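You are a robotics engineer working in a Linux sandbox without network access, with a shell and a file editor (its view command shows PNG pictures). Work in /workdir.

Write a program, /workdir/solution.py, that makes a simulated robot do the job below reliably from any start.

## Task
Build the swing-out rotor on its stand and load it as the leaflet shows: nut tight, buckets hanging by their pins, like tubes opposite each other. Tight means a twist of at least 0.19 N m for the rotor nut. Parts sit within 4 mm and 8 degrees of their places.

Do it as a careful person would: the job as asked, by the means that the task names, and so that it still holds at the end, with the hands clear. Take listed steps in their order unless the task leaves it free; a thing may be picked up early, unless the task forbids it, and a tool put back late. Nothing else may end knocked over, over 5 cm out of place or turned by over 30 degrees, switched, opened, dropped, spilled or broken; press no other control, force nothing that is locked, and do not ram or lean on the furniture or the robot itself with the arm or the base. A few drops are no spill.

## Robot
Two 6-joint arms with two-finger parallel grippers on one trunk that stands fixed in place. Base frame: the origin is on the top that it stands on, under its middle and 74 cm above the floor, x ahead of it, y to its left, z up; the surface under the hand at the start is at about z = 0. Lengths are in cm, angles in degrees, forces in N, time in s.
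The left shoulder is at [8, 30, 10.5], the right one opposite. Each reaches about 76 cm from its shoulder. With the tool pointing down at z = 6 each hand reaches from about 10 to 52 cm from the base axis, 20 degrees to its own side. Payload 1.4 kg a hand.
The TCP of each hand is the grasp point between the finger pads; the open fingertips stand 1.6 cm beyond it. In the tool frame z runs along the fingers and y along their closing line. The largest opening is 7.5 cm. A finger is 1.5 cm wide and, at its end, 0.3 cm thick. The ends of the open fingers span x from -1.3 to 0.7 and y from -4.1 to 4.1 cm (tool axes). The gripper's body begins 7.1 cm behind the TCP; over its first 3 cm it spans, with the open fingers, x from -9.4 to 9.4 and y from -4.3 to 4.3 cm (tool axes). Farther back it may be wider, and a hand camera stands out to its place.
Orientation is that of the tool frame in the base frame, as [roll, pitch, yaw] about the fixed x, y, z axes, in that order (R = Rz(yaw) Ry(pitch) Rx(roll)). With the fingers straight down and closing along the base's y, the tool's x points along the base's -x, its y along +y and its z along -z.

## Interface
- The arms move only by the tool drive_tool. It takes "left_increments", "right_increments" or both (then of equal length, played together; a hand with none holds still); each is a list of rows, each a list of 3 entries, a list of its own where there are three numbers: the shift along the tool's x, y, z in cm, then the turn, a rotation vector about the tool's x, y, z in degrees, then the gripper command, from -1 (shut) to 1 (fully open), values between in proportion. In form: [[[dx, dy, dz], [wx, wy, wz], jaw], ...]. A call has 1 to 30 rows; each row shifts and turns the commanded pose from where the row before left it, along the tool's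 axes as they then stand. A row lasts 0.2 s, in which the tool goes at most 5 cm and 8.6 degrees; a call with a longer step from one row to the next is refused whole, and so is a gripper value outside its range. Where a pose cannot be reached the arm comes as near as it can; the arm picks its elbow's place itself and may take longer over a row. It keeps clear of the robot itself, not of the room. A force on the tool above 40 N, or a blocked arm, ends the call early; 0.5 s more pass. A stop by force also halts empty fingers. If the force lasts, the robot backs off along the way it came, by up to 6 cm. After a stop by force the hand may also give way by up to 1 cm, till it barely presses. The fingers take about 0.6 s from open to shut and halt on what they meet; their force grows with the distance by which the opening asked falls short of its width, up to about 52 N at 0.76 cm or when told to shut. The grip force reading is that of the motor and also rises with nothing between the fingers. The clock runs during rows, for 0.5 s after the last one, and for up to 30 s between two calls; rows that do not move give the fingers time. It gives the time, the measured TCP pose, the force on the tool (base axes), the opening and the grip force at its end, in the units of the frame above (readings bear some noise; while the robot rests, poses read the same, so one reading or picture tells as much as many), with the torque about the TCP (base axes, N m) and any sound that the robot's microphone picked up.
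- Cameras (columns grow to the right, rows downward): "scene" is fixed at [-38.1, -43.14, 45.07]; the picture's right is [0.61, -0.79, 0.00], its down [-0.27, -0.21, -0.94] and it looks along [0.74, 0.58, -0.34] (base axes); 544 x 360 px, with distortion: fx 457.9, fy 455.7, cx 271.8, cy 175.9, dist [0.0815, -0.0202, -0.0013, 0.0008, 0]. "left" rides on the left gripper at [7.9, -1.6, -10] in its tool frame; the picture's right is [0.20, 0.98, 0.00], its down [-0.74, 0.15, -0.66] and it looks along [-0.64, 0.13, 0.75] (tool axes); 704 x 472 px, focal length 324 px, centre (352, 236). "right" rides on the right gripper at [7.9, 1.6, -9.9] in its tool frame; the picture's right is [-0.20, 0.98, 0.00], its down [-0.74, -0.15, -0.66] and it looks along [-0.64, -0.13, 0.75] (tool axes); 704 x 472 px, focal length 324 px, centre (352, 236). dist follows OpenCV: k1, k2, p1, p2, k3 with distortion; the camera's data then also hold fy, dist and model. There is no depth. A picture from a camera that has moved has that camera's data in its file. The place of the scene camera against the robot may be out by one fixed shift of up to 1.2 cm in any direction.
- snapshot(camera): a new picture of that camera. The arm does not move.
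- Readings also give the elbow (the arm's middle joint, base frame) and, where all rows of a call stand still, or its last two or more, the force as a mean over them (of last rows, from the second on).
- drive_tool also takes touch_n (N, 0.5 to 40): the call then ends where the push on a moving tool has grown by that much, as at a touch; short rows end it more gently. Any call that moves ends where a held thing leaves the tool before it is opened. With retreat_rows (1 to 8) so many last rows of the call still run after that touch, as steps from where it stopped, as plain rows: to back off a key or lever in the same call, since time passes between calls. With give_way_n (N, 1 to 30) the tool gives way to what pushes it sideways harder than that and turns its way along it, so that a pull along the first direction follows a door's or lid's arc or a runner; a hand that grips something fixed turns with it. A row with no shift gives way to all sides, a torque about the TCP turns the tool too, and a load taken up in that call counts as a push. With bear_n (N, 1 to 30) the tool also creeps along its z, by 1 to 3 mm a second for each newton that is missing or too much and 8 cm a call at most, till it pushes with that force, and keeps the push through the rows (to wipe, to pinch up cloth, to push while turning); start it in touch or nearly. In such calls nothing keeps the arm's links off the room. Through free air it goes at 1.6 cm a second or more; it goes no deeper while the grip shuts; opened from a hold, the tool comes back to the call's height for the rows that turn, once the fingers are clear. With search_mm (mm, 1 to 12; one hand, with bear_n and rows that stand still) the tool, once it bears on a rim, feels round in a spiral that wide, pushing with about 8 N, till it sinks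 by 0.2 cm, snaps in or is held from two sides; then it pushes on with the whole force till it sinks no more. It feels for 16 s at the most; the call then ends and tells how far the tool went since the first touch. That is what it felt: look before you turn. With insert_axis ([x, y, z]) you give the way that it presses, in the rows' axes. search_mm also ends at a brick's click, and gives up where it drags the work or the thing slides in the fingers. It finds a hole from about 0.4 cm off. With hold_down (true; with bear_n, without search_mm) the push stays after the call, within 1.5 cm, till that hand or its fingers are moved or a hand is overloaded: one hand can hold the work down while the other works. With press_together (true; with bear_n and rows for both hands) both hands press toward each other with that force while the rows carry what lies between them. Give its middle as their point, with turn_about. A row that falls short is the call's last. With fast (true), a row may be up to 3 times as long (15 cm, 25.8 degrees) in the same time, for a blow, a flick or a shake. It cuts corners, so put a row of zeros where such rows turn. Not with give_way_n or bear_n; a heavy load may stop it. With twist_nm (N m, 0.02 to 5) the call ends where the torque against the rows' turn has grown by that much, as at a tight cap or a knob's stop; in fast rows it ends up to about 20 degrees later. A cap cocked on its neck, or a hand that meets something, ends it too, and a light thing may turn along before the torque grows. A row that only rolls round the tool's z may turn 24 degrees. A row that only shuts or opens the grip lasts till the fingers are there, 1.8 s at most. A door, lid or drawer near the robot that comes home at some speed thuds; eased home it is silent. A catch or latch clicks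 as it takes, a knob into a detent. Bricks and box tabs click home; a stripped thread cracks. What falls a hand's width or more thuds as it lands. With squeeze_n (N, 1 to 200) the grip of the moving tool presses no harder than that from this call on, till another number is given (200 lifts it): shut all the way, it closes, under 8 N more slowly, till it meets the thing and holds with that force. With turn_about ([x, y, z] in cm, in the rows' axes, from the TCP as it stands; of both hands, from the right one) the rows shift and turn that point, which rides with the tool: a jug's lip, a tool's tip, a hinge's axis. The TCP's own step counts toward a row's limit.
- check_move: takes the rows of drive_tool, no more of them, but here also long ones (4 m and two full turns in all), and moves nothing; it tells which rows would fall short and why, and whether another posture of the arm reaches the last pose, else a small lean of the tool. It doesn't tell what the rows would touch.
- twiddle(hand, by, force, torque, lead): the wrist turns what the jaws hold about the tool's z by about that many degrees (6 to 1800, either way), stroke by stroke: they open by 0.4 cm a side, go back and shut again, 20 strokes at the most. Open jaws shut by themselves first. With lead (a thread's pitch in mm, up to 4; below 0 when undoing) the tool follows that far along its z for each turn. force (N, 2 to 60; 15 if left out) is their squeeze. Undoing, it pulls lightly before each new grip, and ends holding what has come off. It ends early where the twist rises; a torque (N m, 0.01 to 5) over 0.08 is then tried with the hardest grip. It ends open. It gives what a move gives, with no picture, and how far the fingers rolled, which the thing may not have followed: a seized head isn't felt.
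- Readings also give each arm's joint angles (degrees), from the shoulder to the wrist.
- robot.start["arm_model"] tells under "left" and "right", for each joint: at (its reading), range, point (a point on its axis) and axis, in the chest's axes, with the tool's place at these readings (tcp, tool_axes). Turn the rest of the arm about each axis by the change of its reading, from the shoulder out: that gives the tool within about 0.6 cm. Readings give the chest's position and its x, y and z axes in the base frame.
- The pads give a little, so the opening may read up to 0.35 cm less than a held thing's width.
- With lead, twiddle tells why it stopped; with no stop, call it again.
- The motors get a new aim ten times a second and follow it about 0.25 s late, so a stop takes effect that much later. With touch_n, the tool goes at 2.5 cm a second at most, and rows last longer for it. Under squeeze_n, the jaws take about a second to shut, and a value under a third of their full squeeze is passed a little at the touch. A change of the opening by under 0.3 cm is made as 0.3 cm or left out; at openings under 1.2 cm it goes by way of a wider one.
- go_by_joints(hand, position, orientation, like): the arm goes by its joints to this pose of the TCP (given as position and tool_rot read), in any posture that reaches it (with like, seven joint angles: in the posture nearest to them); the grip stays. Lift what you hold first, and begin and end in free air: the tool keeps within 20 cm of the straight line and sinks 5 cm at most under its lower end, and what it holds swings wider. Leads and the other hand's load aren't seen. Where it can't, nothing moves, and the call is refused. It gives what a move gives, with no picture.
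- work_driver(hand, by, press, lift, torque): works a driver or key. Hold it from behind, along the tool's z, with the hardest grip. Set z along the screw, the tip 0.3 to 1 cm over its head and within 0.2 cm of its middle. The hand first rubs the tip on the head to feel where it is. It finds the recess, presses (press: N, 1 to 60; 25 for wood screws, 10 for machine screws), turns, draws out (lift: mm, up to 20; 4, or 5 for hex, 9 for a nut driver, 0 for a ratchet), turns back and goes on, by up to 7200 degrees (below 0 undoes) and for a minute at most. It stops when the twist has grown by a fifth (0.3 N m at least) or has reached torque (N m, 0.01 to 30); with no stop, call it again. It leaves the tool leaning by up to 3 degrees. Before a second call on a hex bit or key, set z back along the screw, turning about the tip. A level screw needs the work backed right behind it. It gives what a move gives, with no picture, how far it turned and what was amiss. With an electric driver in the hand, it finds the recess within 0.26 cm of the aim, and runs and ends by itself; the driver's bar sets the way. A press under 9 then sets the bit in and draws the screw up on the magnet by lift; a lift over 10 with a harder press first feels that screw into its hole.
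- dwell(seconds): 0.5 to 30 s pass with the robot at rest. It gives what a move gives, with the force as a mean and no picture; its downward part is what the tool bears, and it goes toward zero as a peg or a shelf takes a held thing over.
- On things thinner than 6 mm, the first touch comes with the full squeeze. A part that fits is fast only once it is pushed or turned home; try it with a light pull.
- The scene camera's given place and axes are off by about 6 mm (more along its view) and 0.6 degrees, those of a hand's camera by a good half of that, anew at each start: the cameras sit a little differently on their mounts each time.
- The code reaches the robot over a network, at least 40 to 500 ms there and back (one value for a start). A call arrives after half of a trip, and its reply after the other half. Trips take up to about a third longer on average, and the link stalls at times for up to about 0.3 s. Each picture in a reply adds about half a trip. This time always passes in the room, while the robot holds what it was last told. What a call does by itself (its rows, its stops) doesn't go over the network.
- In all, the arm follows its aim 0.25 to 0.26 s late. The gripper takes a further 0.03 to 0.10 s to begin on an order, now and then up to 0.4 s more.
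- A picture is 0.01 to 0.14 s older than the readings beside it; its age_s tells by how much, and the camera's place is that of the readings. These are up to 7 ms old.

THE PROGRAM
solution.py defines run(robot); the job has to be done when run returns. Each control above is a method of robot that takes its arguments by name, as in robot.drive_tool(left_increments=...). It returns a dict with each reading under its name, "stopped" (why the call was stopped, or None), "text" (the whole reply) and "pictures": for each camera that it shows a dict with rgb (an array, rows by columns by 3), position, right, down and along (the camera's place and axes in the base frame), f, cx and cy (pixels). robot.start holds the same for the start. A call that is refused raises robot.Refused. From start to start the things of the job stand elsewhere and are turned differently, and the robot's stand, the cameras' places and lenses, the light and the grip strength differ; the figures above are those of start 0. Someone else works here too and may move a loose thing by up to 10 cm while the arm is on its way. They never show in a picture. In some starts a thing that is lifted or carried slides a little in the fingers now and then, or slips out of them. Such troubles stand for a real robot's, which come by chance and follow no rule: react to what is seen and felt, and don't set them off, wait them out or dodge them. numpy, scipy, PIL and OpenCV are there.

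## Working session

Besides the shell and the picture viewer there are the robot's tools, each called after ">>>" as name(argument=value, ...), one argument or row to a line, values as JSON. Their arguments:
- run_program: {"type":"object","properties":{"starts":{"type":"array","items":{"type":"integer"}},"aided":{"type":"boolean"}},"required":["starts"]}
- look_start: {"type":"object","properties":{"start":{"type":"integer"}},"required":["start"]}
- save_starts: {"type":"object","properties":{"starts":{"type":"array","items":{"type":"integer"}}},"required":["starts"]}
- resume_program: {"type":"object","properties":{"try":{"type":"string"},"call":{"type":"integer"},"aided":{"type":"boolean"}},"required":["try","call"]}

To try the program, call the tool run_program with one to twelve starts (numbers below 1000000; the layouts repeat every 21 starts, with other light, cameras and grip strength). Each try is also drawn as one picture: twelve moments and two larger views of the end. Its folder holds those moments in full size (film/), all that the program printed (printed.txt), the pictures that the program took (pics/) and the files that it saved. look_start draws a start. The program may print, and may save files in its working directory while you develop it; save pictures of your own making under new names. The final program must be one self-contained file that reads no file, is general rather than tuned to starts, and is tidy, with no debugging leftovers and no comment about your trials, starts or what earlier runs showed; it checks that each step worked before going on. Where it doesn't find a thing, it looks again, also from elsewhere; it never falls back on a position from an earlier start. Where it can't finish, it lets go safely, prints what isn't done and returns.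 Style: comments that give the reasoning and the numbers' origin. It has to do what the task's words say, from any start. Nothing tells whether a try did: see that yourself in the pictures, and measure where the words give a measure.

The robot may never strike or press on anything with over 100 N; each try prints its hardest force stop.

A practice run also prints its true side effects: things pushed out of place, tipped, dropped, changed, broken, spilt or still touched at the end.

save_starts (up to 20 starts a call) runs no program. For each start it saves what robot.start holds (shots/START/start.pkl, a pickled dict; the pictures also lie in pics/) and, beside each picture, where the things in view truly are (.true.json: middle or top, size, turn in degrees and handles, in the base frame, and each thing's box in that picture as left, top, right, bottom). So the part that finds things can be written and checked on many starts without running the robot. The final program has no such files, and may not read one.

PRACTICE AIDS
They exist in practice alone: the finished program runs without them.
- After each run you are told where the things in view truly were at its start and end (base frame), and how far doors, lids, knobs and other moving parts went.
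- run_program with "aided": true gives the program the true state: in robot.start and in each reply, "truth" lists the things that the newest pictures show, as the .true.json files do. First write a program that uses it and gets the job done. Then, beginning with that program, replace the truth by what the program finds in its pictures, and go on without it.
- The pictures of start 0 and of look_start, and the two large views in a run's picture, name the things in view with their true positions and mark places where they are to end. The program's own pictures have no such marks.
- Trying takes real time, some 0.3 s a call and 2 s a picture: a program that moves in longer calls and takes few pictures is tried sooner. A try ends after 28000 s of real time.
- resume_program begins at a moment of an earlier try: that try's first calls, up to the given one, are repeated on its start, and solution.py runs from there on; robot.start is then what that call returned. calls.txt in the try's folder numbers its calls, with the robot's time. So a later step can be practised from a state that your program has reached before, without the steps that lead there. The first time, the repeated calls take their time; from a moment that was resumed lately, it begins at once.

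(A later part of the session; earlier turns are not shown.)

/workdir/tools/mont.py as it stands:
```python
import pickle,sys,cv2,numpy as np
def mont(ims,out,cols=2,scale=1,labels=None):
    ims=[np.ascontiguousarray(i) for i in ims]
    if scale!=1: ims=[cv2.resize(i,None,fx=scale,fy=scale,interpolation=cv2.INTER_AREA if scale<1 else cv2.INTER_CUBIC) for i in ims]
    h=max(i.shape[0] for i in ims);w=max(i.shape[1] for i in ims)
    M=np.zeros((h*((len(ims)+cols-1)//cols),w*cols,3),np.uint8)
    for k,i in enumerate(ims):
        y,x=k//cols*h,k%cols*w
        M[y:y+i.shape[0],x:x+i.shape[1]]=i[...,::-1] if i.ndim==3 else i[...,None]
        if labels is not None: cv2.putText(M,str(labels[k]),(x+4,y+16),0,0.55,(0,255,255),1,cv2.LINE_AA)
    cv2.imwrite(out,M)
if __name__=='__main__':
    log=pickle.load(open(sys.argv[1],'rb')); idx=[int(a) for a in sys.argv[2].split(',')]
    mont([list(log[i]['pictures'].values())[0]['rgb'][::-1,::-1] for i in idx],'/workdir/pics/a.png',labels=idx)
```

```bash
cd /workdir && cat src/i_look.py; cat tools/foot.py tools/build.py tools/res.sh tools/show.py
```

```text
# ---------------------------------------------------------------------------- looking

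# Postures for looking round, as Planner.posture() gives them for the left arm. On the near ring
# the fingertips stay over the tallest parts (12.5 cm) and well short of the leaflet.
NEAR_RING, FAR_RING = (17, 16.5, 0, 4), (27, 21, 0, 14)
NEAR_BEARINGS = {"left": (-15, -50, -85, 20, 60, 105), "right": (0, -45, -90, -20, 45)}
FAR_BEARINGS = {"left": (75, 42, 12, -18, -50), "right": (10, -22, -55)}
SLIPPED, BUMPED = spread(0.4, 6), spread((0.5, 0.5, 0.02), (0.1, 0.1, 6))


class Lookout:
    """Keeps the map up to date, and moves the arms through it."""

    def __init__(self, robot):
        self.robot = robot
        self.arms = [Arm(robot, side) for side in ("left", "right")]
        self.world = self.table = None
        self.planner = Planner()
        self.last_seen = {}

    def snapshot(self, arm):
        return Picture(self.robot.snapshot(camera=arm.side)["pictures"][arm.side], arm)

    def survey(self):
        """Looks round with both hands, learns their errors and maps the table."""
        pictures = []
        for arm in self.arms:  # nothing is known yet, so straight up and in, then along the ring
            arm.begin()
            here = self.planner.posture(arm, arm.read)
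            way = [here, (here[0], here[1], 16, here[3], 8), (here[0], 24, 19, 0, 12)]
            for k, posture in enumerate([*((b, *NEAR_RING) for b in NEAR_BEARINGS[arm.side]), PARKED]):
                way.append(mirrored(arm, posture))
                legs = [self.planner.leg(*np.array(pair)) for pair in zip(way, way[1:])]
                arm.follow(self.planner.tools_at(arm, np.vstack(legs)), OPEN if k < 3 else 0.0)
                way = way[-1:]
                pictures.append(self.snapshot(arm))
                if k < 3:
                    arm.eye.calibrate(pictures[-1])
            arm.parked = True
        self.map_from(pictures)
        for arm in self.arms:
            for bearing in FAR_BEARINGS[arm.side]:
                goal = self.planner.tools_at(arm, [mirrored(arm, (bearing, *FAR_RING))])
                if self.planner.room(arm, goal, 0.0)[0] > 3:
                    self.move(arm, goal[0])
                    pictures.append(self.snapshot(arm))
        self.map_from(pictures)

    def map_from(self, pictures):
        """Makes the map afresh from these pictures."""
        world = self.world = self.planner.world = Map(self.arms)
        postures = [arm.read for arm in self.arms]
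        for arm in self.arms:
            own = [picture for picture in pictures if picture.hand is arm]
            for picture in own:
                picture.mask_hand()
            tints = sorted((picture.greenest() for picture in own), key=sum)
            arm.eye.table_tint = np.median(tints[:len(tints) * 2 // 3], 0)
        # The first round learns the hands' errors from the parts that can't be mistaken.
        for shapes in ((STAND, SLEEVE, BUCKET), PARTS, ()):
            if shapes is PARTS:
                world.things.clear()
                world.find_leaflet(pictures)
            for thing in world.things:
                thing.merit = 0.0
            for picture in pictures:
                world.begin(picture)
                for thing in world.in_view(picture, 75):
                    seen = world.measure(picture, thing)
                    thing.merit += 0 if seen is None else 1 if seen else -0.7
                    if seen and not shapes:
                        world.turn(picture, thing)
                for shape in shapes:
                    world.discover(picture, shape)
                picture.colours.clear()
            for shape in PARTS:
                ranked = sorted(world.of(shape), key=lambda thing: -thing.merit)
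                for rank, thing in enumerate(ranked):
                    if thing.merit <= 0 or rank >= shape.count + bool(shapes):
                        world.things.remove(thing)
        self.place_rack()
        self.table = world.from_above(pictures, TABLE)
        for arm, read in zip(self.arms, postures):
            arm.read = read

    def place_rack(self):
        """The rack is not looked for: its tubes stand in a row along its middle."""
        tubes = [tube for tube in self.world.of(*TUBES) if tube.parent is None]
        if len(tubes) == 4:
            places = np.array([tube.place * (1, 1, 0) for tube in tubes])
            row = np.linalg.svd(places - places.mean(0))[2][0]
            frame = upright(places.mean(0), math.degrees(math.atan2(row[1], row[0])))
            rack = self.world.of(RACK) or [self.world.add(RACK, frame, spread(0, 0))]
            rack[0].local = frame

    def lose(self, thing):
        self.last_seen[thing.shape] = thing.place
        self.world.things.remove(thing)

    def missing(self):
        return [shape for shape in PARTS if len(self.world.of(shape)) < shape.count]

    def look(self, arm, *wanted):
        """Takes a picture and measures all in it. Tells for each wanted thing if it was seen."""
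        world, picture = self.world, self.snapshot(arm)
        world.begin(picture)
        seen = {}
        for thing in world.in_view(picture, 45):
            if thing.shape is LEAFLET:
                continue
            if thing in wanted or thing.parent is None or (thing.shape is ROTOR and thing.seat):
                seen[thing] = world.measure(picture, thing, most_surprise=20)
        again = [thing for thing in seen if seen[thing] is False or (thing in wanted and not seen[thing])]
        if again:
            world.unsettle(arm)
        for thing in seen:
            if thing in again:
                slack = SLIPPED if thing is arm.load else play_of(thing.shape) if thing.parent else BUMPED
                seen[thing] = world.measure(picture, thing, slack)
            if seen[thing] and not thing.seat:
                world.turn(picture, thing)
            if thing.parent is None and thing.shape in PARTS and seen[thing] is not None:
                thing.merit = 1.0 if seen[thing] else min(thing.merit, 1) - 0.6 - (thing in wanted)
                if thing.merit < 0 and thing.shape is not STAND:
                    self.lose(thing)
        for shape in self.missing():
            world.discover(picture, shape)
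        self.picture = picture
        return [seen.get(thing) for thing in wanted]

    def move(self, arm, goal, opening=None):
        """Takes an arm to a pose by a free way, once the other one is out of the way."""
        for other in self.arms:
            if other is not arm:
                self.park(other)
        self.travel(arm, goal, opening)

    def travel(self, arm, goal, opening=None):
        gap = arm.gap if opening is None else max(arm.gap, opening)
        arm.follow(self.planner.route(arm, goal, gap), opening)

    def park(self, arm):
        if not arm.parked:
            self.travel(arm, self.planner.parking(arm))
            arm.parked = True

    def viewpoints(self):
        """Arms and tool poses to look from, over all that stands."""
        found = []
        for arm in self.arms:
            tools = self.planner.tools_at(arm, [
                mirrored(arm, (bearing, out, height, yaw, pitch))
                for bearing in range(-105, 121, 15) for yaw in (-75, -35, 0, 35, 75)
                for out, height, pitch in ((16, 16.5, 5), (26, 17, 6), (27, 22, 18), (37, 19, 22),
                                           (47, 19, 36))])
            tools = tools[self.planner.leeway(arm, tools) > 2]
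            found += [(arm, tool) for tool in tools[self.planner.room(arm, tools, 0.0) > 1.5]]
        return found

    def search(self, shapes):
        """Looks for missing parts, each time from where most of the likely places are in view."""
        if not set(shapes) & set(self.missing()):
            return
        spots = TABLE_GRID[(TABLE_GRID % 2 == 0).all(1) & (self.table.ravel() > -0.9)]
        chance = 0.02 + sum(np.exp(-(norm(spots - self.last_seen[shape] * (1, 1, 0)) / 14) ** 2)
                            for shape in shapes if shape in self.last_seen)
        chance = chance * np.where(norm(spots - (25, 15, 0)) < 52, 1, 0.1)
        views, clear = self.viewpoints(), []
        for arm, tool in views:  # the camera sees 47 by 36 degrees to a side; its hand hides the top
            x, y, z = carry(inv(tool @ arm.eye.mount), spots).T
            clear.append((abs(x) < 0.95 * z) & (y > -0.62 * z) & (y < 0.6 * z)
                         & ((y < -0.1 * z) | (abs(x) > 0.4 * z)) & (z < 42))
        clear = np.array(clear, np.float32)
        for _ in range(18):
            best = (clear @ chance).argmax()
            chance, clear[best] = chance * (1 - 0.75 * clear[best]), 0
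            try:
                self.move(*views[best], 0.0)
            except NoWay:
                continue
            self.look(views[best][0])
            if not set(shapes) & set(self.missing()):
                return
import glob,pickle,time,traceback,functools
DEV=dict(stop=None)
NAME={'rotor stand':'stand','swing bucket':'bucket','tube sleeve':'sleeve','thick washer':'washer','rotor nut':'nut'}
np.set_printoptions(suppress=True,linewidth=200,precision=2)
_f=open('dev.txt','a');N=dict(calls=0,pics=0,depth=0,t=0)
def L(*a): print('%4d'%N['calls'],' '*N['depth'],*a,file=_f,flush=True)
def _d(x):
    if isinstance(x,Arm): return x.side[0].upper()
    if isinstance(x,Thing): return '%s%s'%(x.shape.name,x.place.round(1))
    if isinstance(x,Seat): return 'seat(%s %s)'%(x.parent.shape.name if x.parent else 'table',x.frame[:3,3].round(1))
    if isinstance(x,Shape): return x.name
    if isinstance(x,np.ndarray): return str(x[:3,3].round(1)) if x.shape==(4,4) else str(x.round(2)) if x.size<8 else '..'
    if isinstance(x,(list,tuple)): return '('+','.join(map(_d,x))+')' if len(x)<7 else '..'
    return '%.2f'%x if isinstance(x,float) else str(x)
def trace(cls,name,post=None):
    f=getattr(cls,name,None)
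    if f is None: return
    def g(self,*a,**k):
        N['depth']+=1;t=time.process_time()
        try: r=f(self,*a,**k)
        except Trouble as e: N['depth']-=1;L(name,*map(_d,a),'!!',e);raise
        N['depth']-=1;L(name,*(map(_d,a) if name not in('sight','lower','insert','bring') else ()),'->',_d(r) if r is not None else '',post(self,*a) if post else '',*(['%.1fs'%(time.process_time()-t)] if time.process_time()-t>2 else []));return r
    setattr(cls,name,g)
def _post(self,arm,*a): return 'posture %s'%Planner.posture(arm,arm.true()).round(0)
for n in 'plan inspect insert let_go survey tighten stroke_for recover search fit_one check'.split(): trace(Job,n)
trace(Job,'pick',lambda s,arm,*a:'gap %.2f %s'%(arm.gap,_post(s,arm)));trace(Job,'bring',_post)
def _rel(s,arm,seat,*a):
    m=step_between(seat.frame,arm.load.frame,arm.load.place);return 'rel %s tilt %.1f twist %.1f F %s'%(m[:3].round(2),tilt_of(arm.load.frame),wrap(m[5],arm.load.shape.period or 1e-3),arm.reply[arm.side+'_contact_force'])
for n in 'sight lower'.split(): trace(Job,n,_rel)
_arr,_run=Arm.arrive,Arm.run;TR=[]
def arun(self,*a,**k): _run(self,*a,**k);TR.append(self.true())
def arrive(self,goal,pivot,*a,**k):
    TR.clear()
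    try: _arr(self,goal,pivot,*a,**k)
    finally: L('arrive z%.1f'%pivot[2],*[(10*step_between(t,goal,pivot)[:3]).round(1) for t in TR],'rot %.1f'%norm(step_between(TR[-1],goal,pivot)[3:]) if TR else '')
Arm.arrive,Arm.run=arrive,arun
_wig=Job.wiggle
def wig(self,arm,seat,*a): L('before wiggle h %.2f aim-read %.2f'%(self.height_over(arm,seat),arm.aim[2,3]-arm.read[2,3]),arm.reply[arm.side+'_contact_force']);return _wig(self,arm,seat,*a)
Job.wiggle=wig
NOTES=[]
def _note(self,p,t,fit,su):
    if isinstance(t,Thing) and fit is not None: NOTES.append((t,fit,su))
Map.note=_note
_look=Lookout.look
def look(self,arm,*wanted):
    NOTES.clear();before=set(self.world.things);r=_look(self,arm,*wanted)
    out=['%s q%.2f s%.2f x%.0f'%(t.shape.name[:3],f.quality,f.share,su) for t,f,su in NOTES if t in wanted or f.share>0.5 and(f.quality<0.5 or su>20)]
    ch=['%s%s'%('+' if t not in before else '-',_d(t)) for t in before^set(self.world.things)]
    L('look#%d'%(N['pics']-1),arm.side[0],r,' | '.join(out),*ch)
    p=self.picture;pickle.dump(dict(camera=p.camera,f=p.focal,mount=arm.eye.mount,gap=p.gap,things=[(t.shape.name,t.frame,t.turn_known,t in wanted) for t in self.world.things],truth=N.get('truth')),open('look%03d.pkl'%(N['pics']-1),'wb'))
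    return r
Lookout.look=look
_play=Arm.play
def play(self,*a,**k):
    r=_play(self,*a,**k)
    if r: L('STOP',r,self.reply[self.side+'_ft_torque'],self.reply[self.side+'_contact_force'],'gap',self.gap)
    return r
Arm.play=play
class Proxy:
    def __init__(s,robot): s.r=robot;s.start=robot.start;s.Refused=robot.Refused;s.log=[];s.survey=True
    def __getattr__(s,n):
        f=getattr(s.r,n)
        def g(**k):
            r=f(**k);N['calls']+=1
            for k2 in r:
                if 'sound' in k2 or 'hear' in k2: L('SOUND',k2,r[k2])
            if n=='snapshot':
                N['truth']=r.get('truth');cv2.imwrite('p%03d.png'%N['pics'],r['pictures'][k['camera']]['rgb'][...,::-1]);N['pics']+=1
                if s.survey: r['cam']=k['camera'];r['gap']=[a for a in s.job.arms if a.side==k['camera']][0].gap;s.log.append(r)
            return r
        return g
def save_state(job):
    for a in job.arms: a.robot=None
    robot,job.robot,pic=job.robot,None,job.__dict__.pop('picture',None)
    class P(pickle.Pickler):
        def persistent_id(s,o): return ('S',o.name) if isinstance(o,Shape) else ('C',o.__name__) if isinstance(o,type) and globals().get(o.__name__) is o else None
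    P(open('state%04d.pkl'%N['calls'],'wb')).dump(job)
    job.robot=robot;job.picture=pic
    for a in job.arms: a.robot=robot
def load_state(path,robot):
    class U(pickle.Unpickler):
        def persistent_load(s,k): return globals()[k[1]] if k[0]=='C' else [v for v in globals().values() if isinstance(v,Shape) and v.name==k[1]][0]
    job=U(open(path,'rb')).load();job.robot=robot;N['calls']=int(path[-8:-4])
    for a in job.arms: a.robot=robot
    for t in job.world.things: t.__dict__.setdefault('failed',[])
    return job
_fit=Job.fit_one
def fit_one(self,*a):
    save_state(self);L('=== state saved',_d(a));return _fit(self,*a)
Job.fit_one=fit_one
_survey=Job.survey
def survey(self):
    try: _survey(self)
    finally:
        if self.robot.survey: pickle.dump((self.robot.start,self.robot.log),open('log.pkl','wb'));self.robot.survey=False;self.robot.log=[]
    L(' '.join('%s/%.0f'%(_d(t),t.merit)+('y%.0f'%yaw_of(t.frame) if t.shape.period and t.turn_known else '') for t in self.world.things),[s.name for s in self.missing()])
    L([a.errors[:6].round(1) for a in self.arms])
Job.survey=survey
_screw=Job.tighten
def tighten(self,*a):
    save_state(self);L('=== state saved before tighten');return _screw(self,*a)
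Job.tighten=tighten
trace(Job,'nut_height',lambda s,arm,n:'')
def main(robot):
    robot.job=Job(robot);robot.job.build()
def resumed(path,robot):
    job=robot.job=load_state(glob.glob('/workdir/runs/'+path.split('/')[0]+'*')[0]+'/state%04d.pkl'%int(path.split('/')[1]),robot);robot.survey=False;return job
def go_on(job):
    job.work()
def run(robot):
    try: main(Proxy(robot))
    except (Exception,SystemExit) as e:
        L(traceback.format_exc()[-600:] if not isinstance(e,Trouble) else e);print('EXC',repr(e))
    L('cpu %.0f'%time.process_time(),'pics',N['pics'])
import glob,sys,os
def source(dev=False):
    return '\n\n\n'.join(open(f).read().strip('\n') for f in sorted(glob.glob('/workdir/src/[a-y]_*.py')))+'\n'
if __name__=='__main__':
    s=source()
    for extra in sys.argv[1:]: s+='\n\n'+open(extra).read()
    compile(s,'solution.py','exec');open('/workdir/solution.py','w').write(s);print(len(s.splitlines()),'lines')
#!/bin/bash
# res.sh RUN CALL [most troubles]: build a program that goes on from a saved state
cd /workdir; cat > /tmp/exp.py <<X
MOST_TROUBLES=${3:-0}
def main(robot): go_on(resumed('$1/$2',robot))
X
python3 tools/build.py tools/foot.py /tmp/exp.py
# usage: show.py RUN n1 n2 ... [-s scale] : looks with the map's outlines drawn in
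import sys;exec(open('/workdir/tools/env.py').read())
a=sys.argv[1:];opt={}
while len(a)>2 and a[-2].startswith('-'): opt[a[-2]]=a[-1];a=a[:-2]
run=glob.glob('/workdir/runs/%s*'%a[0])[0];sc=float(opt.get('-s',1));crop=int(opt.get('-c',0))
SH={v.name:v for v in list(globals().values()) if isinstance(v,Shape)}
class H: pass
ims=[]
for n in a[1:]:
    rgb=cv2.imread(run+'/p%03d.png'%int(n))[...,::-1].copy()
    try: d=pickle.load(open(run+'/look%03d.pkl'%int(n),'rb'))
    except Exception: ims.append(cv2.resize(rgb,None,fx=sc,fy=sc)[::-1,::-1]);continue
    h=H();h.eye=H();h.eye.mount=h.eye.given_mount=d['mount'];h.gap=d['gap']
    p=Picture(dict(f=d.get('f',324),cx=352,cy=236,right=EX,down=EY,along=EZ,position=(0,0,0),rgb=rgb),h);p.camera=d['camera'];p.mask_hand()
    im=cv2.resize(rgb,None,fx=sc,fy=sc,interpolation=cv2.INTER_CUBIC);mid=[]
    for i,(name,fr,tk,w) in enumerate(d['things']):
        if name=='rack' and '-r' not in opt: continue
        e,_=p.outline(SH[name],fr,[(SH[o[0]],o[1]) for j,o in enumerate(d['things']) if j!=i],tk) if name!='rack' else (np.array([(x,y,z) for x in(-9,9) for y in(-3.1,3.1) for z in np.linspace(0,7,30)]),0)
        uv=(p.project(carry(fr,e[:,:3]))+0.5)*sc
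        if w and not mid and len(uv): mid=[uv.mean(0)]
        if '-n' not in opt:
          for u in uv[::int(opt.get('-e',1))]: cv2.circle(im,(int(u[0]),int(u[1])),0 if sc<2.5 else 1,(0,255,0) if w else (255,0,255),-1)
    if crop:
        c=mid[0] if mid else np.array([300,300])*sc;x,y=np.clip(c-crop/2,0,np.array(im.shape[1::-1])-crop).astype(int);im=im[y:y+crop,x:x+crop]
    im=np.ascontiguousarray(im[::-1,::-1]);cv2.putText(im,n,(4,16),0,0.6,(255,255,0),2);ims.append(im)
cols=int(opt.get('-w',max(1,min(len(ims),1500//ims[0].shape[1]))))
while len(ims)%cols: ims.append(0*ims[0])
cv2.imwrite('/workdir/pics/show.png',np.vstack([np.hstack(ims[i:i+cols]) for i in range(0,len(ims),cols)])[...,::-1])
```

```bash
cd /workdir && cat src/j_job.py
```

```text
# ---------------------------------------------------------------------------- the job

class Seat(collections.namedtuple("Seat", "parent local entry mouth within")):
    """A place for a part, at `local` in the parent thing's frame (or on the table).

    The part passes over the parent when it is `entry` higher, and begins to fit at `mouth`
    higher, where it should be `within` that much of the middle.
    """

    @property
    def frame(self):
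        """Upright under the mouth, even if the parent is a bucket that hangs a little askew."""
        frame = self.parent.frame @ self.local if self.parent else self.local
        return upright(carry(frame, self.mouth * EZ) - self.mouth * EZ, yaw_of(frame))

    @property
    def chain(self):
        thing, chain = self.parent, []
        while thing:
            chain.append(thing)
            thing = thing.parent
        return chain

    def in_view(self, arm, tool):
        """Whether its mouth is well inside the picture's near edge, 36 degrees off the middle."""
        _, down, along = carry(inv(tool @ arm.eye.mount), carry(self.frame, self.mouth * EZ))
        return down > -0.6 * along


ROTOR_LEVEL = SHOULDER + COLLAR.height
WASHER_LEVEL = ROTOR_LEVEL + ROTOR.height
NUT_LEVEL = WASHER_LEVEL + WASHER.height
THREAD = 0.8  # the nut drops on to the stud until it is this far from the washer
TWIST = 0.29  # N m beyond friction: 0.19 is asked, and the stand begins to spin at about 0.8
SLEEVE_FLOOR, TUBE_FLOOR = 0.8, 0.6  # of a sleeve in its bucket, and of a tube in its sleeve
ORDER = ([COLLAR], [ROTOR], [WASHER], [NUT], [BUCKET], [SLEEVE], TUBES)
MOST_TROUBLES = 5
HOVER = 1.4  # the room under a part, or under the fingertips, before they come down


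def pick_lift(shape):
    """How high a hand stands over its grip to look, and to draw the part out."""
    return RACK.height + 1 if shape in TUBES else shape.height - GRIPS[shape].floor + HOVER


class Job(Lookout):
    tight = False

    def seats_for(self, shape):
        """The free seats for this kind of part, farthest first, as a hand reaches over the near."""
        world = self.world
        if shape is BUCKET:
            place = pose((FORK_RADIUS, 0, FORK_FLOOR + PIN_RADIUS - PIN_HEIGHT))
            seats = [Seat(world.of(ROTOR)[0], upright((0, 0, 0), yaw) @ place, 6.3, 1.0, 0.06)
                     for yaw in range(0, 360, 90)]
        elif shape is SLEEVE or shape in TUBES:
            holder, floor, within = ((BUCKET, SLEEVE_FLOOR, 0.06) if shape is SLEEVE
                                     else (SLEEVE, TUBE_FLOOR, 0.15))
            seats = [Seat(thing, pose(floor * EZ), holder.height - floor, holder.height - floor,
                          within) for thing in world.of(holder) if thing.seat]
        else:
            level, mouth, within = {COLLAR: (SHOULDER, SHAFT_TOP, 0.09),
                                    ROTOR: (ROTOR_LEVEL, SHAFT_TOP, 0.05),
                                    WASHER: (WASHER_LEVEL, STUD_TOP, 0.05),
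                                    NUT: (NUT_LEVEL + THREAD, STUD_TOP, 0.05)}[shape]
            seats = [Seat(world.of(STAND)[0], pose(level * EZ), STUD_TOP - level, mouth - level,
                          within)]
        done = [thing for thing in world.of(*(TUBES if shape in TUBES else [shape])) if thing.seat]

        def allowed(seat):
            # Seats side by side are 9 cm apart, opposite ones 12.7. Like tubes go opposite.
            apart = [(norm(seat.frame[:2, 3] - thing.place[:2]), thing.shape) for thing in done]
            return all(distance > 4 and (shape not in TUBES or (distance > 11) == (other is shape))
                       for distance, other in apart)

        return sorted(filter(allowed, seats), key=self.nearness)

    def nearness(self, seat):
        return -norm(seat.frame[:3, 3] - self.arms[0].linkage.base)

    def under(self, seat):
        """What a seat rests on: the grips are made to pass it closely."""
        on_stand = seat.parent and seat.parent.shape is STAND
        return [thing for thing in self.world.things
                if thing is seat.parent or (on_stand and thing.parent is seat.parent)]

    def merits(self, arm, thing, frame=None, seat=None):
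        """The merit of each grip on a part: where it stands or would stand, or in a seat."""
        shape = thing.shape
        frame = seat.frame if seat else thing.frame if frame is None else frame
        lift = seat.entry + HOVER if seat else pick_lift(shape)
        skip = [thing, *self.under(seat)] if seat else [thing, thing.parent]
        return self.planner.merit(arm, grips_on(shape, frame), lift, GRIPS[shape].width + SLACK, skip)

    def free_spots(self, thing):
        """Spots on the table, clear of all else, to set a part down on."""
        radius = thing.shape.radius
        width = int(4 * radius + 8)
        table = cv2.blur(self.table, (width, width)).ravel()
        spots = TABLE_GRID[(table > -0.1) & (TABLE_GRID % 2 == 0).all(1)]
        for other in self.world.things:
            if other is not thing and other.parent is not self.arms[0] and other.parent is not self.arms[1]:
                low = other.shape.height if other.shape is not LEAFLET else 0
                points = carry(inv(other.frame), spots) * (1, 1, 0) + low / 8 * EZ
                spots = spots[other.shape.distance(points) > radius + 3.5 + 3 * (other.shape is STAND)]
        return spots[norm(spots - MAST_PLACE) > 14 + radius]

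    def plan(self, thing, seat):
        """The best arm and grip for a part, and where it goes: to its seat, or first to a spot on
        the table for the other hand or a better grip. Returns merit, arm, grip and seat."""
        period = thing.shape.period if thing.turn_known else 0
        picks = {arm: self.merits(arm, thing) for arm in self.arms}
        tools = grips_on(thing.shape, thing.frame)
        for arm, tool in thing.failed:
            picks[arm] -= 3 * np.exp(-(norm(rotvec((tools @ inv(tool)).reshape(-1, 4, 4))) / 25) ** 2
                                     ).reshape(picks[arm].shape)
        ends = {arm: over_turns(self.merits(arm, thing, seat=seat), period) for arm in self.arms}
        if thing.shape not in TUBES:  # the close fits need a view from above
            ends = {arm: np.where(PITCHES <= 42, end, -np.inf) for arm, end in ends.items()}
        options = [(picks[arm] + ends[arm], 0.0, arm, seat) for arm in self.arms]
        if thing.shape not in TUBES and max(option[0].max() for option in options) < 4:
            last = max(self.arms, key=lambda arm: ends[arm].max())
            spots = self.free_spots(thing)
            for arm in (arm for arm in self.arms if np.isfinite(picks[arm].max())):
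                cost = sum((norm(spots - each.linkage.base * (1, 1, 0)) - best) ** 2
                           for each, best in ((last, 28), (arm, 33 + 10 * (arm is last))))
                for _ in range(min(5, len(spots))):
                    spot = spots[cost.argmin()]
                    cost[norm(spots - spot) < 5] = np.inf
                    there = {each: self.merits(each, thing, upright(spot)) for each in {arm, last}}
                    for k in range(int(period // 10) or 1):
                        put, take = (np.roll(there[each], -k, 0) if period else
                                     over_turns(there[each], 0) for each in (arm, last))
                        options.append(((picks[arm] + over_turns(put, period)) / 2,
                                        (take + ends[last]).max() / 2 - 2.5, arm,
                                        Seat(None, upright(spot, YAWS[k]), 0.5, 0.0, 0.5)))
        merits, rest, arm, target = max(options, key=lambda option: option[0].max() + option[1])
        return merits.max() + rest, arm, np.unravel_index(merits.argmax(), merits.shape), target

    def inspect(self, thing, views):
        """Looks at a thing from close by, from different sides. Tells how often it was seen."""
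        seen, used = 0, []
        for _ in range(views):
            top = thing.place + (thing.shape.height + 3) * EZ
            tools = pose(top, hand_axes(YAWS[:, None], PITCHES))
            merits = np.array([self.planner.merit(arm, tools, 1.3, OPEN, ()) for arm in self.arms])
            for yaw in used:
                merits -= 2 * np.exp(-(wrap(YAWS - yaw) / 35) ** 2)[:, None]
            if not np.isfinite(merits.max()):
                break
            arm, yaw, pitch = np.unravel_index(merits.argmax(), merits.shape)
            used.append(YAWS[yaw])
            self.move(self.arms[arm], tools[yaw, pitch], OPEN)
            seen += bool(self.look(self.arms[arm], thing)[0])
        return seen

    def headroom(self, arm, tool, gap, least, *skip):
        """How far a hand can go straight up from a pose: at best until it is over all parts."""
        lifts = np.arange(least, max(12.5 - tool[2, 3], least + 0.5), 1.0)
        tools = raised(tool, lifts)
        free = (self.planner.leeway(arm, tools) > 2) & (self.planner.room(arm, tools, gap, None, skip) > 0.5)
        return lifts[max(np.cumprod(free).sum() - 1, 0)]

    def pick(self, arm, thing, grip):
        """Takes a part. Returns False, with empty hand, if it stands otherwise than planned."""
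        shape, planned, turn_known = thing.shape, thing.frame, thing.turn_known
        width, _, squeeze = GRIPS[shape]
        low = shape.height - GRIPS[shape].floor + HOVER
        high = self.headroom(arm, grips_on(shape, planned)[grip], width + SLACK, pick_lift(shape), thing)
        for lift in [high, low] if high > low + 2 else [low]:
            goal = raised(grips_on(shape, thing.frame)[grip], lift)
            if lift == high or high <= low + 2:
                self.move(arm, goal, width + SLACK)
            else:
                arm.follow([goal])
            seen = self.look(arm, thing)[0]
            if seen is False or (seen is None and lift == low):
                raise Trouble(f"the {shape.name} is not where it was")
            change = step_between(planned, thing.frame, thing.place)
            if (norm(change[:3]) > 1.2 or (shape.period and abs(change[5]) > 10)
                    or thing.turn_known != turn_known):
                return False
        if not turn_known:
            raise Trouble(f"the pins of the {shape.name} are not seen")
        if not arm.reaches(raised(grips_on(shape, thing.frame)[grip], -0.3)):
            raise Trouble(f"the arm does not get down to the {shape.name}")
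        for _ in range(3):
            goal = grips_on(shape, thing.frame)[grip]
            arm.arrive(goal, goal[:3, 3], 0.12, tries=2)
            if self.look(arm, thing)[0] is False:
                raise Trouble(f"the {shape.name} has moved away")
            miss = grips_on(shape, thing.frame)[grip][:3, 3] - arm.true()[:3, 3]
            if norm(miss[:2]) < 0.22 and abs(miss[2]) < 0.12:
                break
        local = inv(arm.true()) @ thing.frame
        arm.shut(squeeze)
        if abs(arm.gap - width + 0.1) > 0.45:
            raise Trouble(f"the fingers missed the {shape.name}")
        # The pads set the part midway between them, and parallel to them.
        held = carry(local, (GRIPS[shape].floor + 0.7) * EZ)
        local = pose(-held[1] * EY) @ about(held, np.degrees(np.cross(local[:3, 2], EY)
                                                             * -local[1, 2])) @ local
        self.world.put(thing, arm, local, spread((0.06, 0.06, 0.05), (0.7, 0.7, 1.5)))
        arm.load, thing.seat = thing, None
        arm.rise(high)
        return True

    def bring(self, arm, seat):
        """Brings the held part over its seat. Returns the turn in which it is to sit there."""
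        thing = arm.load
        turns = np.arange(0, 360, thing.shape.period or 10)
        tools = np.array([seat.frame @ upright((0, 0, 0), turn) @ inv(thing.local) for turn in turns])
        merits = self.planner.merit(arm, tools, seat.entry + HOVER, arm.gap + 1.0, self.under(seat))
        if not np.isfinite(merits.max()):
            raise Trouble(f"the {thing.shape.name} cannot be brought to its place in this grip")
        hover = raised(tools[merits.argmax()], seat.entry + HOVER)
        if not seat.in_view(arm, hover):  # a long part in a slanting hand: look from farther back
            ahead = heading(hand_angles(hover)[0])
            views = np.array([pose(up * EZ - back * ahead) @ hover
                              for back in (3, 6, 9, 12) for up in (0, 1.5, 3, 5)])
            good = ((self.planner.leeway(arm, views) > 2) & [seat.in_view(arm, view) for view in views]
                    & (self.planner.room(arm, views, arm.gap, thing) > 0.6))
            if good.any():
                self.move(arm, views[good.argmax()])
                self.sight(arm, seat)
                hover = raised(seat.frame @ upright((0, 0, 0), turns[merits.argmax()])
                               @ inv(thing.local), seat.entry + HOVER)
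        self.move(arm, hover)
        return upright((0, 0, 0), turns[merits.argmax()])

    def sight(self, arm, seat):
        """Measures the held part and its seat in one picture."""
        self.world.loosen(arm.load, spread(0.01, 0.2))
        seen = self.look(arm, arm.load, *seat.chain)
        if not seen[0]:
            raise Trouble(f"the {arm.load.shape.name} is not seen in the hand")
        if seat.parent and not any(seen[1:]) and seat.in_view(arm, arm.true()):
            raise Trouble(f"the {seat.parent.shape.name} is not where it was")

    def line_up(self, arm, seat, turn, height):
        """Holds the part this high over its seat, and corrects until a picture agrees."""
        for _ in range(4):
            wanted = raised(seat.frame @ turn, height)
            arm.arrive(wanted @ inv(arm.load.local), wanted[:3, 3], seat.within)
            self.sight(arm, seat)
            miss = step_between(arm.load.frame, raised(seat.frame @ turn, height), arm.load.place)
            twist = abs(miss[5]) if arm.load.shape.period else 0
            if norm(miss[:2]) < 1.3 * seat.within and norm(miss[3:5]) < 1.5 and twist < 1:
                break

    def height_over(self, arm, seat):
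        return arm.load.place[2] - seat.frame[2, 3]

    def lower(self, arm, seat, level):
        """Lowers the held part to a level over its seat. Tells if it got there."""
        start, aim = self.height_over(arm, seat), arm.aim
        for asked in np.linspace(start, level, int((start - level) / 1.3) + 2)[1:]:
            arm.run([raised(aim, z - start) for z in
                     np.linspace(start + arm.aim[2, 3] - aim[2, 3], asked, 4)[1:]])
            # The arm gives way by 1 cm to 10 N, so a part that is held up is pressed gently.
            for size in (0.1, 0.2, 0.3, None):
                if self.height_over(arm, seat) < asked + 0.22:
                    break
                if size is None:
                    return False
                self.wiggle(arm, seat, size)
        return True

    def wiggle(self, arm, seat, size):
        """Feels round for the hole, rocking the part so that it does not jam."""
        aim, angles = arm.aim, np.arange(12) * 60.0
        rocked = arm.shake(aim, arm.load.place, 1.2 * np.sin(np.radians(angles * 1.5 + 45)))
        arm.run([*(pose(size * heading(angle)) @ each for angle, each in zip(angles, rocked)), aim])

    def insert(self, arm, seat):
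        """Puts the held part into its seat."""
        turn = self.bring(arm, seat)
        self.sight(arm, seat)
        if seat.parent is None:
            self.line_up(arm, seat, turn, 0.7)
            arm.rise(-0.2 - self.height_over(arm, seat))
            return turn
        for _ in range(4):
            if seat.entry > seat.mouth + 1:
                self.line_up(arm, seat._replace(within=0.12), turn, seat.entry + 0.3)
            self.line_up(arm, seat, turn, seat.mouth + 0.2 + seat.within)
            if self.lower(arm, seat, max(seat.mouth - 0.6, 0)):
                # What is deep in a smooth bore slides the last millimetre by itself.
                self.lower(arm, seat, 0.1 if seat.mouth > 5 else -0.05)
                if self.height_over(arm, seat) < (0.5 if seat.mouth > 5 else 0.3):
                    return turn
            arm.rise(seat.mouth + 0.5 - self.height_over(arm, seat))
            self.sight(arm, seat)
        raise Trouble(f"the {arm.load.shape.name} does not go into its place")

    def let_go(self, arm, seat, turn):
        """Opens, draws back, and checks that the part sits where it should."""
        thing = arm.load
        arm.set_opening(arm.gap + 1.1)
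        arm.load = None
        if seat.parent:
            self.world.put(thing, seat.parent, seat.local @ turn, play_of(thing.shape))
        else:
            self.world.put(thing, None, seat.local @ turn, standing(thing.shape, 0.4))
        arm.rise(thing.shape.height - GRIPS[thing.shape].floor + HOVER)
        if not self.look(arm, thing, *seat.chain)[0]:
            raise Trouble(f"the {thing.shape.name} is not seen in its place")
        if seat.parent:
            if norm(thing.local[:3, 3] - seat.local[:3, 3]) > 0.35:
                raise Trouble(f"the {thing.shape.name} does not sit right")
            thing.seat = seat

    def fit_one(self, shapes):
        """Brings one part of these kinds to its seat, or a step nearer to it."""
        pairs = [(thing, seat) for shape in shapes for seat in self.seats_for(shape)
                 for thing in self.world.of(shape) if not thing.seat]
        pairs.sort(key=lambda pair: (round(self.nearness(pair[1]), 1),
                                     norm(pair[0].place - self.arms[0].linkage.base)))
        for thing, seat in pairs:
            merit, arm, grip, target = self.plan(thing, seat)
            if np.isfinite(merit):
                break
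        else:
            raise Trouble(f"no {shapes[0].name} can be reached")
        tool = grips_on(thing.shape, thing.frame)[grip]
        try:
            if self.pick(arm, thing, grip):
                self.target = target
                self.let_go(arm, target, self.insert(arm, target))
        except Trouble:
            thing.failed.append((arm, tool))
            raise

    def stroke_for(self, nut):
        """The arm, first yaw, pitch and sweep of the best clockwise stroke round the nut."""
        seat = nut.seat._replace(local=pose(NUT_LEVEL * EZ), entry=THREAD + 1)
        merits = np.array([self.merits(arm, nut, seat=seat) for arm in self.arms])
        worst = np.minimum.accumulate([np.roll(merits, k, 1) for k in range(19)])
        worst = worst + 1.2 * np.sqrt(np.arange(19))[:, None, None, None]
        steps, arm, yaw, pitch = np.unravel_index(worst.argmax(), worst.shape)
        if steps < 3:
            raise Trouble("there is no room to turn the nut")
        return self.arms[arm], yaw, pitch, 10.0 * steps

    def nut_height(self, arm, nut):
        """Measures how far the nut still is from the washer."""
        self.world.loosen(nut, spread((0.01, 0.01, 0.07), 0.2))
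        if not self.look(arm, nut, nut.parent)[0]:
            raise Trouble("the nut is not seen on its stud")
        return nut.local[2, 3] - NUT_LEVEL

    def tighten(self):
        """Runs the nut down, stroke by stroke, until the hand has twice felt the twist asked."""
        nut, opening = self.world.of(NUT)[0], GRIPS[NUT].width + SLACK
        arm, yaw, pitch, sweep = self.stroke_for(nut)
        turns = np.linspace(0, -sweep, int(sweep / 7.5) + 1)

        def tools():
            first = grips_on(NUT, upright(nut.place, yaw_of(nut.seat.frame)))[yaw, pitch]
            return np.array([about(nut.place, turn * EZ) @ first for turn in turns])

        at = len(turns) // 2
        self.move(arm, raised(tools()[at], NUT.height + 1), opening)
        self.nut_height(arm, nut)
        # The fingers slip at about 0.015 N m for each newton of squeeze, which spares the thread.
        squeeze, idle, felt = 30, [0.1], 0
        # The thread's pitch is 1.25 mm, so 6.5 turns lead down; twice as many are allowed.
        for _ in range(int(13 * 360 / sweep)):
            arm.follow(tools()[at::-1])
            height = self.nut_height(arm, nut)
            arm.arrive(tools()[0], nut.place, 0.15, tries=2)
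            arm.shut(squeeze)
            aims = arm.aims_for(raised(tools(), -0.25 if height > THREAD - 0.15 else -0.08))
            # Fingers that slip for long climb off the nut, so near its seat it goes row by row.
            at, stride, twists = 0, 1 if height < 0.3 else 6, []
            while at < len(aims) - 1 and felt < 2 and sum(each > TWIST / 2 for each in twists) < 4:
                arm.run(aims[at + 1:at + stride + 1])
                at = min(at + stride, len(aims) - 1)
                twists.append(arm.twist - np.median(idle))
                felt += twists[-1] > TWIST
                if twists[-1] < TWIST / 2:
                    idle.append(arm.twist)
            arm.set_opening(opening)
            if felt == 2:
                arm.rise(NUT.height + 1)
                if self.nut_height(arm, nut) > 0.25:
                    raise Trouble("the nut jams before it is down")
                nut.seat, self.tight = nut.seat._replace(local=pose(NUT_LEVEL * EZ)), True
                return
            squeeze += 8 * (max(twists) > TWIST / 2)
        raise Trouble("the nut does not get tight")

    def recover(self):
        """After a trouble: lifts the hands clear, and puts down what one still holds."""
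        for arm in self.arms:
            if arm.parked:
                continue
            arm.run([arm.aim] * 3)
            thing = arm.load
            if thing and abs(arm.gap - GRIPS[thing.shape].width) > 0.6:
                self.lose(thing)
                arm.load = None
            if not arm.load and arm.opening == 0 and arm.gap > 0.4:
                arm.set_opening(arm.gap + 1.1)
            arm.rise(self.headroom(arm, arm.true(), arm.gap, 0.5, *self.world.of(*PARTS)))

    def open_step(self):
        """The kinds of part of the first step that is not done; None if all are."""
        for shapes in ORDER:
            done = sum(bool(thing.seat) for thing in self.world.of(*shapes))
            if done < sum(shape.count for shape in shapes) or (NUT in shapes and not self.tight):
                return shapes
        return None

    def work(self):
        troubles, shaken = collections.Counter(), False
        while shapes := self.open_step():
            try:
                if shaken:
                    self.recover()
                for arm in self.arms:
                    if arm.load:
                        self.let_go(arm, self.target, self.insert(arm, self.target))
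                if self.open_step() is not shapes:
                    continue
                self.search(shapes)
                if NUT in shapes and any(nut.seat for nut in self.world.of(NUT)):
                    self.tighten()
                else:
                    self.fit_one(shapes)
                shaken = False
            except Trouble as trouble:
                print(trouble)
                troubles[shapes[0]] += 1
                shaken = True
                if troubles[shapes[0]] > MOST_TROUBLES:
                    raise

    def build(self):
        self.survey()
        self.search(PARTS)
        self.inspect(self.world.of(STAND)[0], 2)
        self.work()


def run(robot):
    Job(robot).build()
```

```bash
cd /workdir && ls runs | tail -8; cat tools/at.sh tools/sum.sh tools/env.py; grep -n "held back" runs/026_start*/dev.txt | cut -c1-200; grep -n -B3 "held back" runs/026_start5/dev.txt | cut -c1-260 | head -60
```

```text
024_start0
025_start0
026_start1
026_start2
026_start3
026_start4
026_start5
026_start6
#!/bin/bash
# at.sh RUN FROM TO
cd /workdir; awk -v a=$2 -v b=$3 '$1+0>=a && $1+0<=b' runs/$1/dev.txt | grep -v -e 'search (' -e '=== state' -e 'fit_one' -e 'insert ->' ${4:+-e "$4"} | cut -c1-${W:-190}
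#!/bin/bash
# sum.sh N: troubles of the newest N runs
cd /workdir; for d in $(ls -d runs/* | tail -${1:-1}); do echo "== $d $(grep -c 'let_go.*->' $d/dev.txt) put; $(tail -1 $d/dev.txt)"; grep -e '!!' -e STOP -e SOUND -e Error -e 'look#.* [+-][a-z]' $d/dev.txt | grep -v -e 'fit_one' -e 'insert' | sed 's/; the commanded pose is now the measured one//; s/\(look#[0-9]* .\) \[\(.*\)\] .* x[0-9]* \([+-][a-z]\)/\1 \3/' | cut -c1-${W:-170} | head -${2:-14}; done
import sys,glob,pickle,json,time;sys.path.append('/workdir/tools')
from mont import mont
for _f in sorted(glob.glob('/workdir/src/[a-y]_*.py')): exec(compile(open(_f).read(),_f,'exec'))
np.set_printoptions(suppress=True,linewidth=200,precision=2)
def read_pose(d,s): return pose(d[s+'_position'],Rotation.from_euler('xyz',d[s+'_tool_rot'],degrees=True).as_matrix())
def overlay(p,rgb,items,sc=2,crop=None):
    im=cv2.resize(rgb,None,fx=sc,fy=sc,interpolation=cv2.INTER_CUBIC);allu=[]
    for shape,fr,keyed,col in items:
        e,_=p.outline(shape,fr,(),keyed);uv=(p.project(carry(fr,e[:,:3]))+0.5)*sc;allu.append(uv)
        for u in uv: cv2.circle(im,(int(u[0]),int(u[1])),1 if sc>2 else 0,col,-1)
    if crop:
        c=np.vstack(allu);c=(c.min(0)+c.max(0))/2;x,y=np.clip(c-crop/2,0,np.array(im.shape[1::-1])-crop).astype(int);im=im[y:y+crop,x:x+crop]
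    return im[::-1,::-1]
runs/026_start5/dev.txt:85: 142   insert R seat(stand [33.2 14.1 10.4]) !! the right hand is held back
runs/026_start5/dev.txt:86: 142  fit_one (washer) !! the right hand is held back
runs/026_start5/dev.txt:421: 680   pick L sleeve[ 30.5 -11.6   0. ] (26,5) !! the left hand is held back
runs/026_start5/dev.txt:422: 680  fit_one (sleeve) !! the left hand is held back
runs/026_start5/dev.txt:429: 687   pick L sleeve[ 30.5 -11.7   0. ] (30,5) !! the left hand is held back
runs/026_start5/dev.txt:430: 687  fit_one (sleeve) !! the left hand is held back
runs/026_start5/dev.txt:553: 847   insert R seat(sleeve [27.  12.3  4.1]) !! the right hand is held back
runs/026_start5/dev.txt:554: 847  fit_one (red tube,yellow tube) !! the right hand is held back
runs/026_start6/dev.txt:473: 703   pick L red tube[ 40.8 -13.5   0.6] (29,9) !! the left hand is held back
runs/026_start6/dev.txt:474: 703  fit_one (red tube,yellow tube) !! the left hand is held back
82- 138     look#47 r [True, True] sta q0.78 s0.11 x4 | was q0.88 s0.68 x19
83- 138    sight ->  rel [-0.81 -0.06  2.5 ] tilt 1.7 twist -0.0 F [-0.7, -1.3, 0.7]
84- 142    arrive z12.8 [-3.5 -5.   3.7] [0.7 0.3 3.1] [0.3 0.6 2.8] [-0.5 -1.1 12.9] rot 0.9
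85: 142   insert R seat(stand [33.2 14.1 10.4]) !! the right hand is held back
86: 142  fit_one (washer) !! the right hand is held back
--
418- 675   plan sleeve[ 30.4 -11.6   0. ] seat(bucket [31.5 20.2  3.6]) -> (9.08,L,(26,5),seat(bucket [31.5 20.2  3.6])) 
419- 677    look#147 l [True] sle q0.88 s1.00 x2
420- 680    arrive z9.0 [-3.7 -0.2  0.7] [-3.7  5.6 -8.6] rot 1.6
421: 680   pick L sleeve[ 30.5 -11.6   0. ] (26,5) !! the left hand is held back
422: 680  fit_one (sleeve) !! the left hand is held back
--
426- 682   plan sleeve[ 30.5 -11.6   0. ] seat(bucket [31.5 20.2  3.6]) -> (8.05,L,(30,5),seat(bucket [31.5 20.2  3.6])) 
427- 684    look#148 l [True] sle q0.89 s1.00 x11
428- 687    arrive z9.0 [-2.4  4.6 -4.2] [ -3.9   5.  -12.4] rot 1.9
429: 687   pick L sleeve[ 30.5 -11.7   0. ] (30,5) !! the left hand is held back
430: 687  fit_one (sleeve) !! the left hand is held back
--
550- 845     look#187 r [True, None, None, True, None] rot q0.76 s0.33 x3 | yel q0.69 s0.72 x5
551- 845    sight ->  rel [-0.13  0.01  8.73] tilt 0.6 twist -0.0 F [-1.7, -4.7, -4.4]
552- 847    arrive z12.5 [-3.7 -5.8  4.5] [ 4.3  4.7 10. ] rot 2.4
553: 847   insert R seat(sleeve [27.  12.3  4.1]) !! the right hand is held back
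554: 847  fit_one (red tube,yellow tube) !! the right hand is held back
```

```bash
cd /workdir && python3 tools/show.py 026_start5 195 196 197 198 -w 2
```

```text
[ WARN:0@0.644] global loadsave.cpp:275 findDecoder imread_('/workdir/runs/026_start5/p198.png'): can't open/read file: check file path/integrity
Traceback (most recent call last):
  File "/workdir/tools/show.py", line 10, in <module>
    rgb=cv2.imread(run+'/p%03d.png'%int(n))[...,::-1].copy()
        ~~~~~~~~~~~~~~~~~~~~~~~~~~~~~~~~~~~^^^^^^^^^^
TypeError: 'NoneType' object is not subscriptable
```

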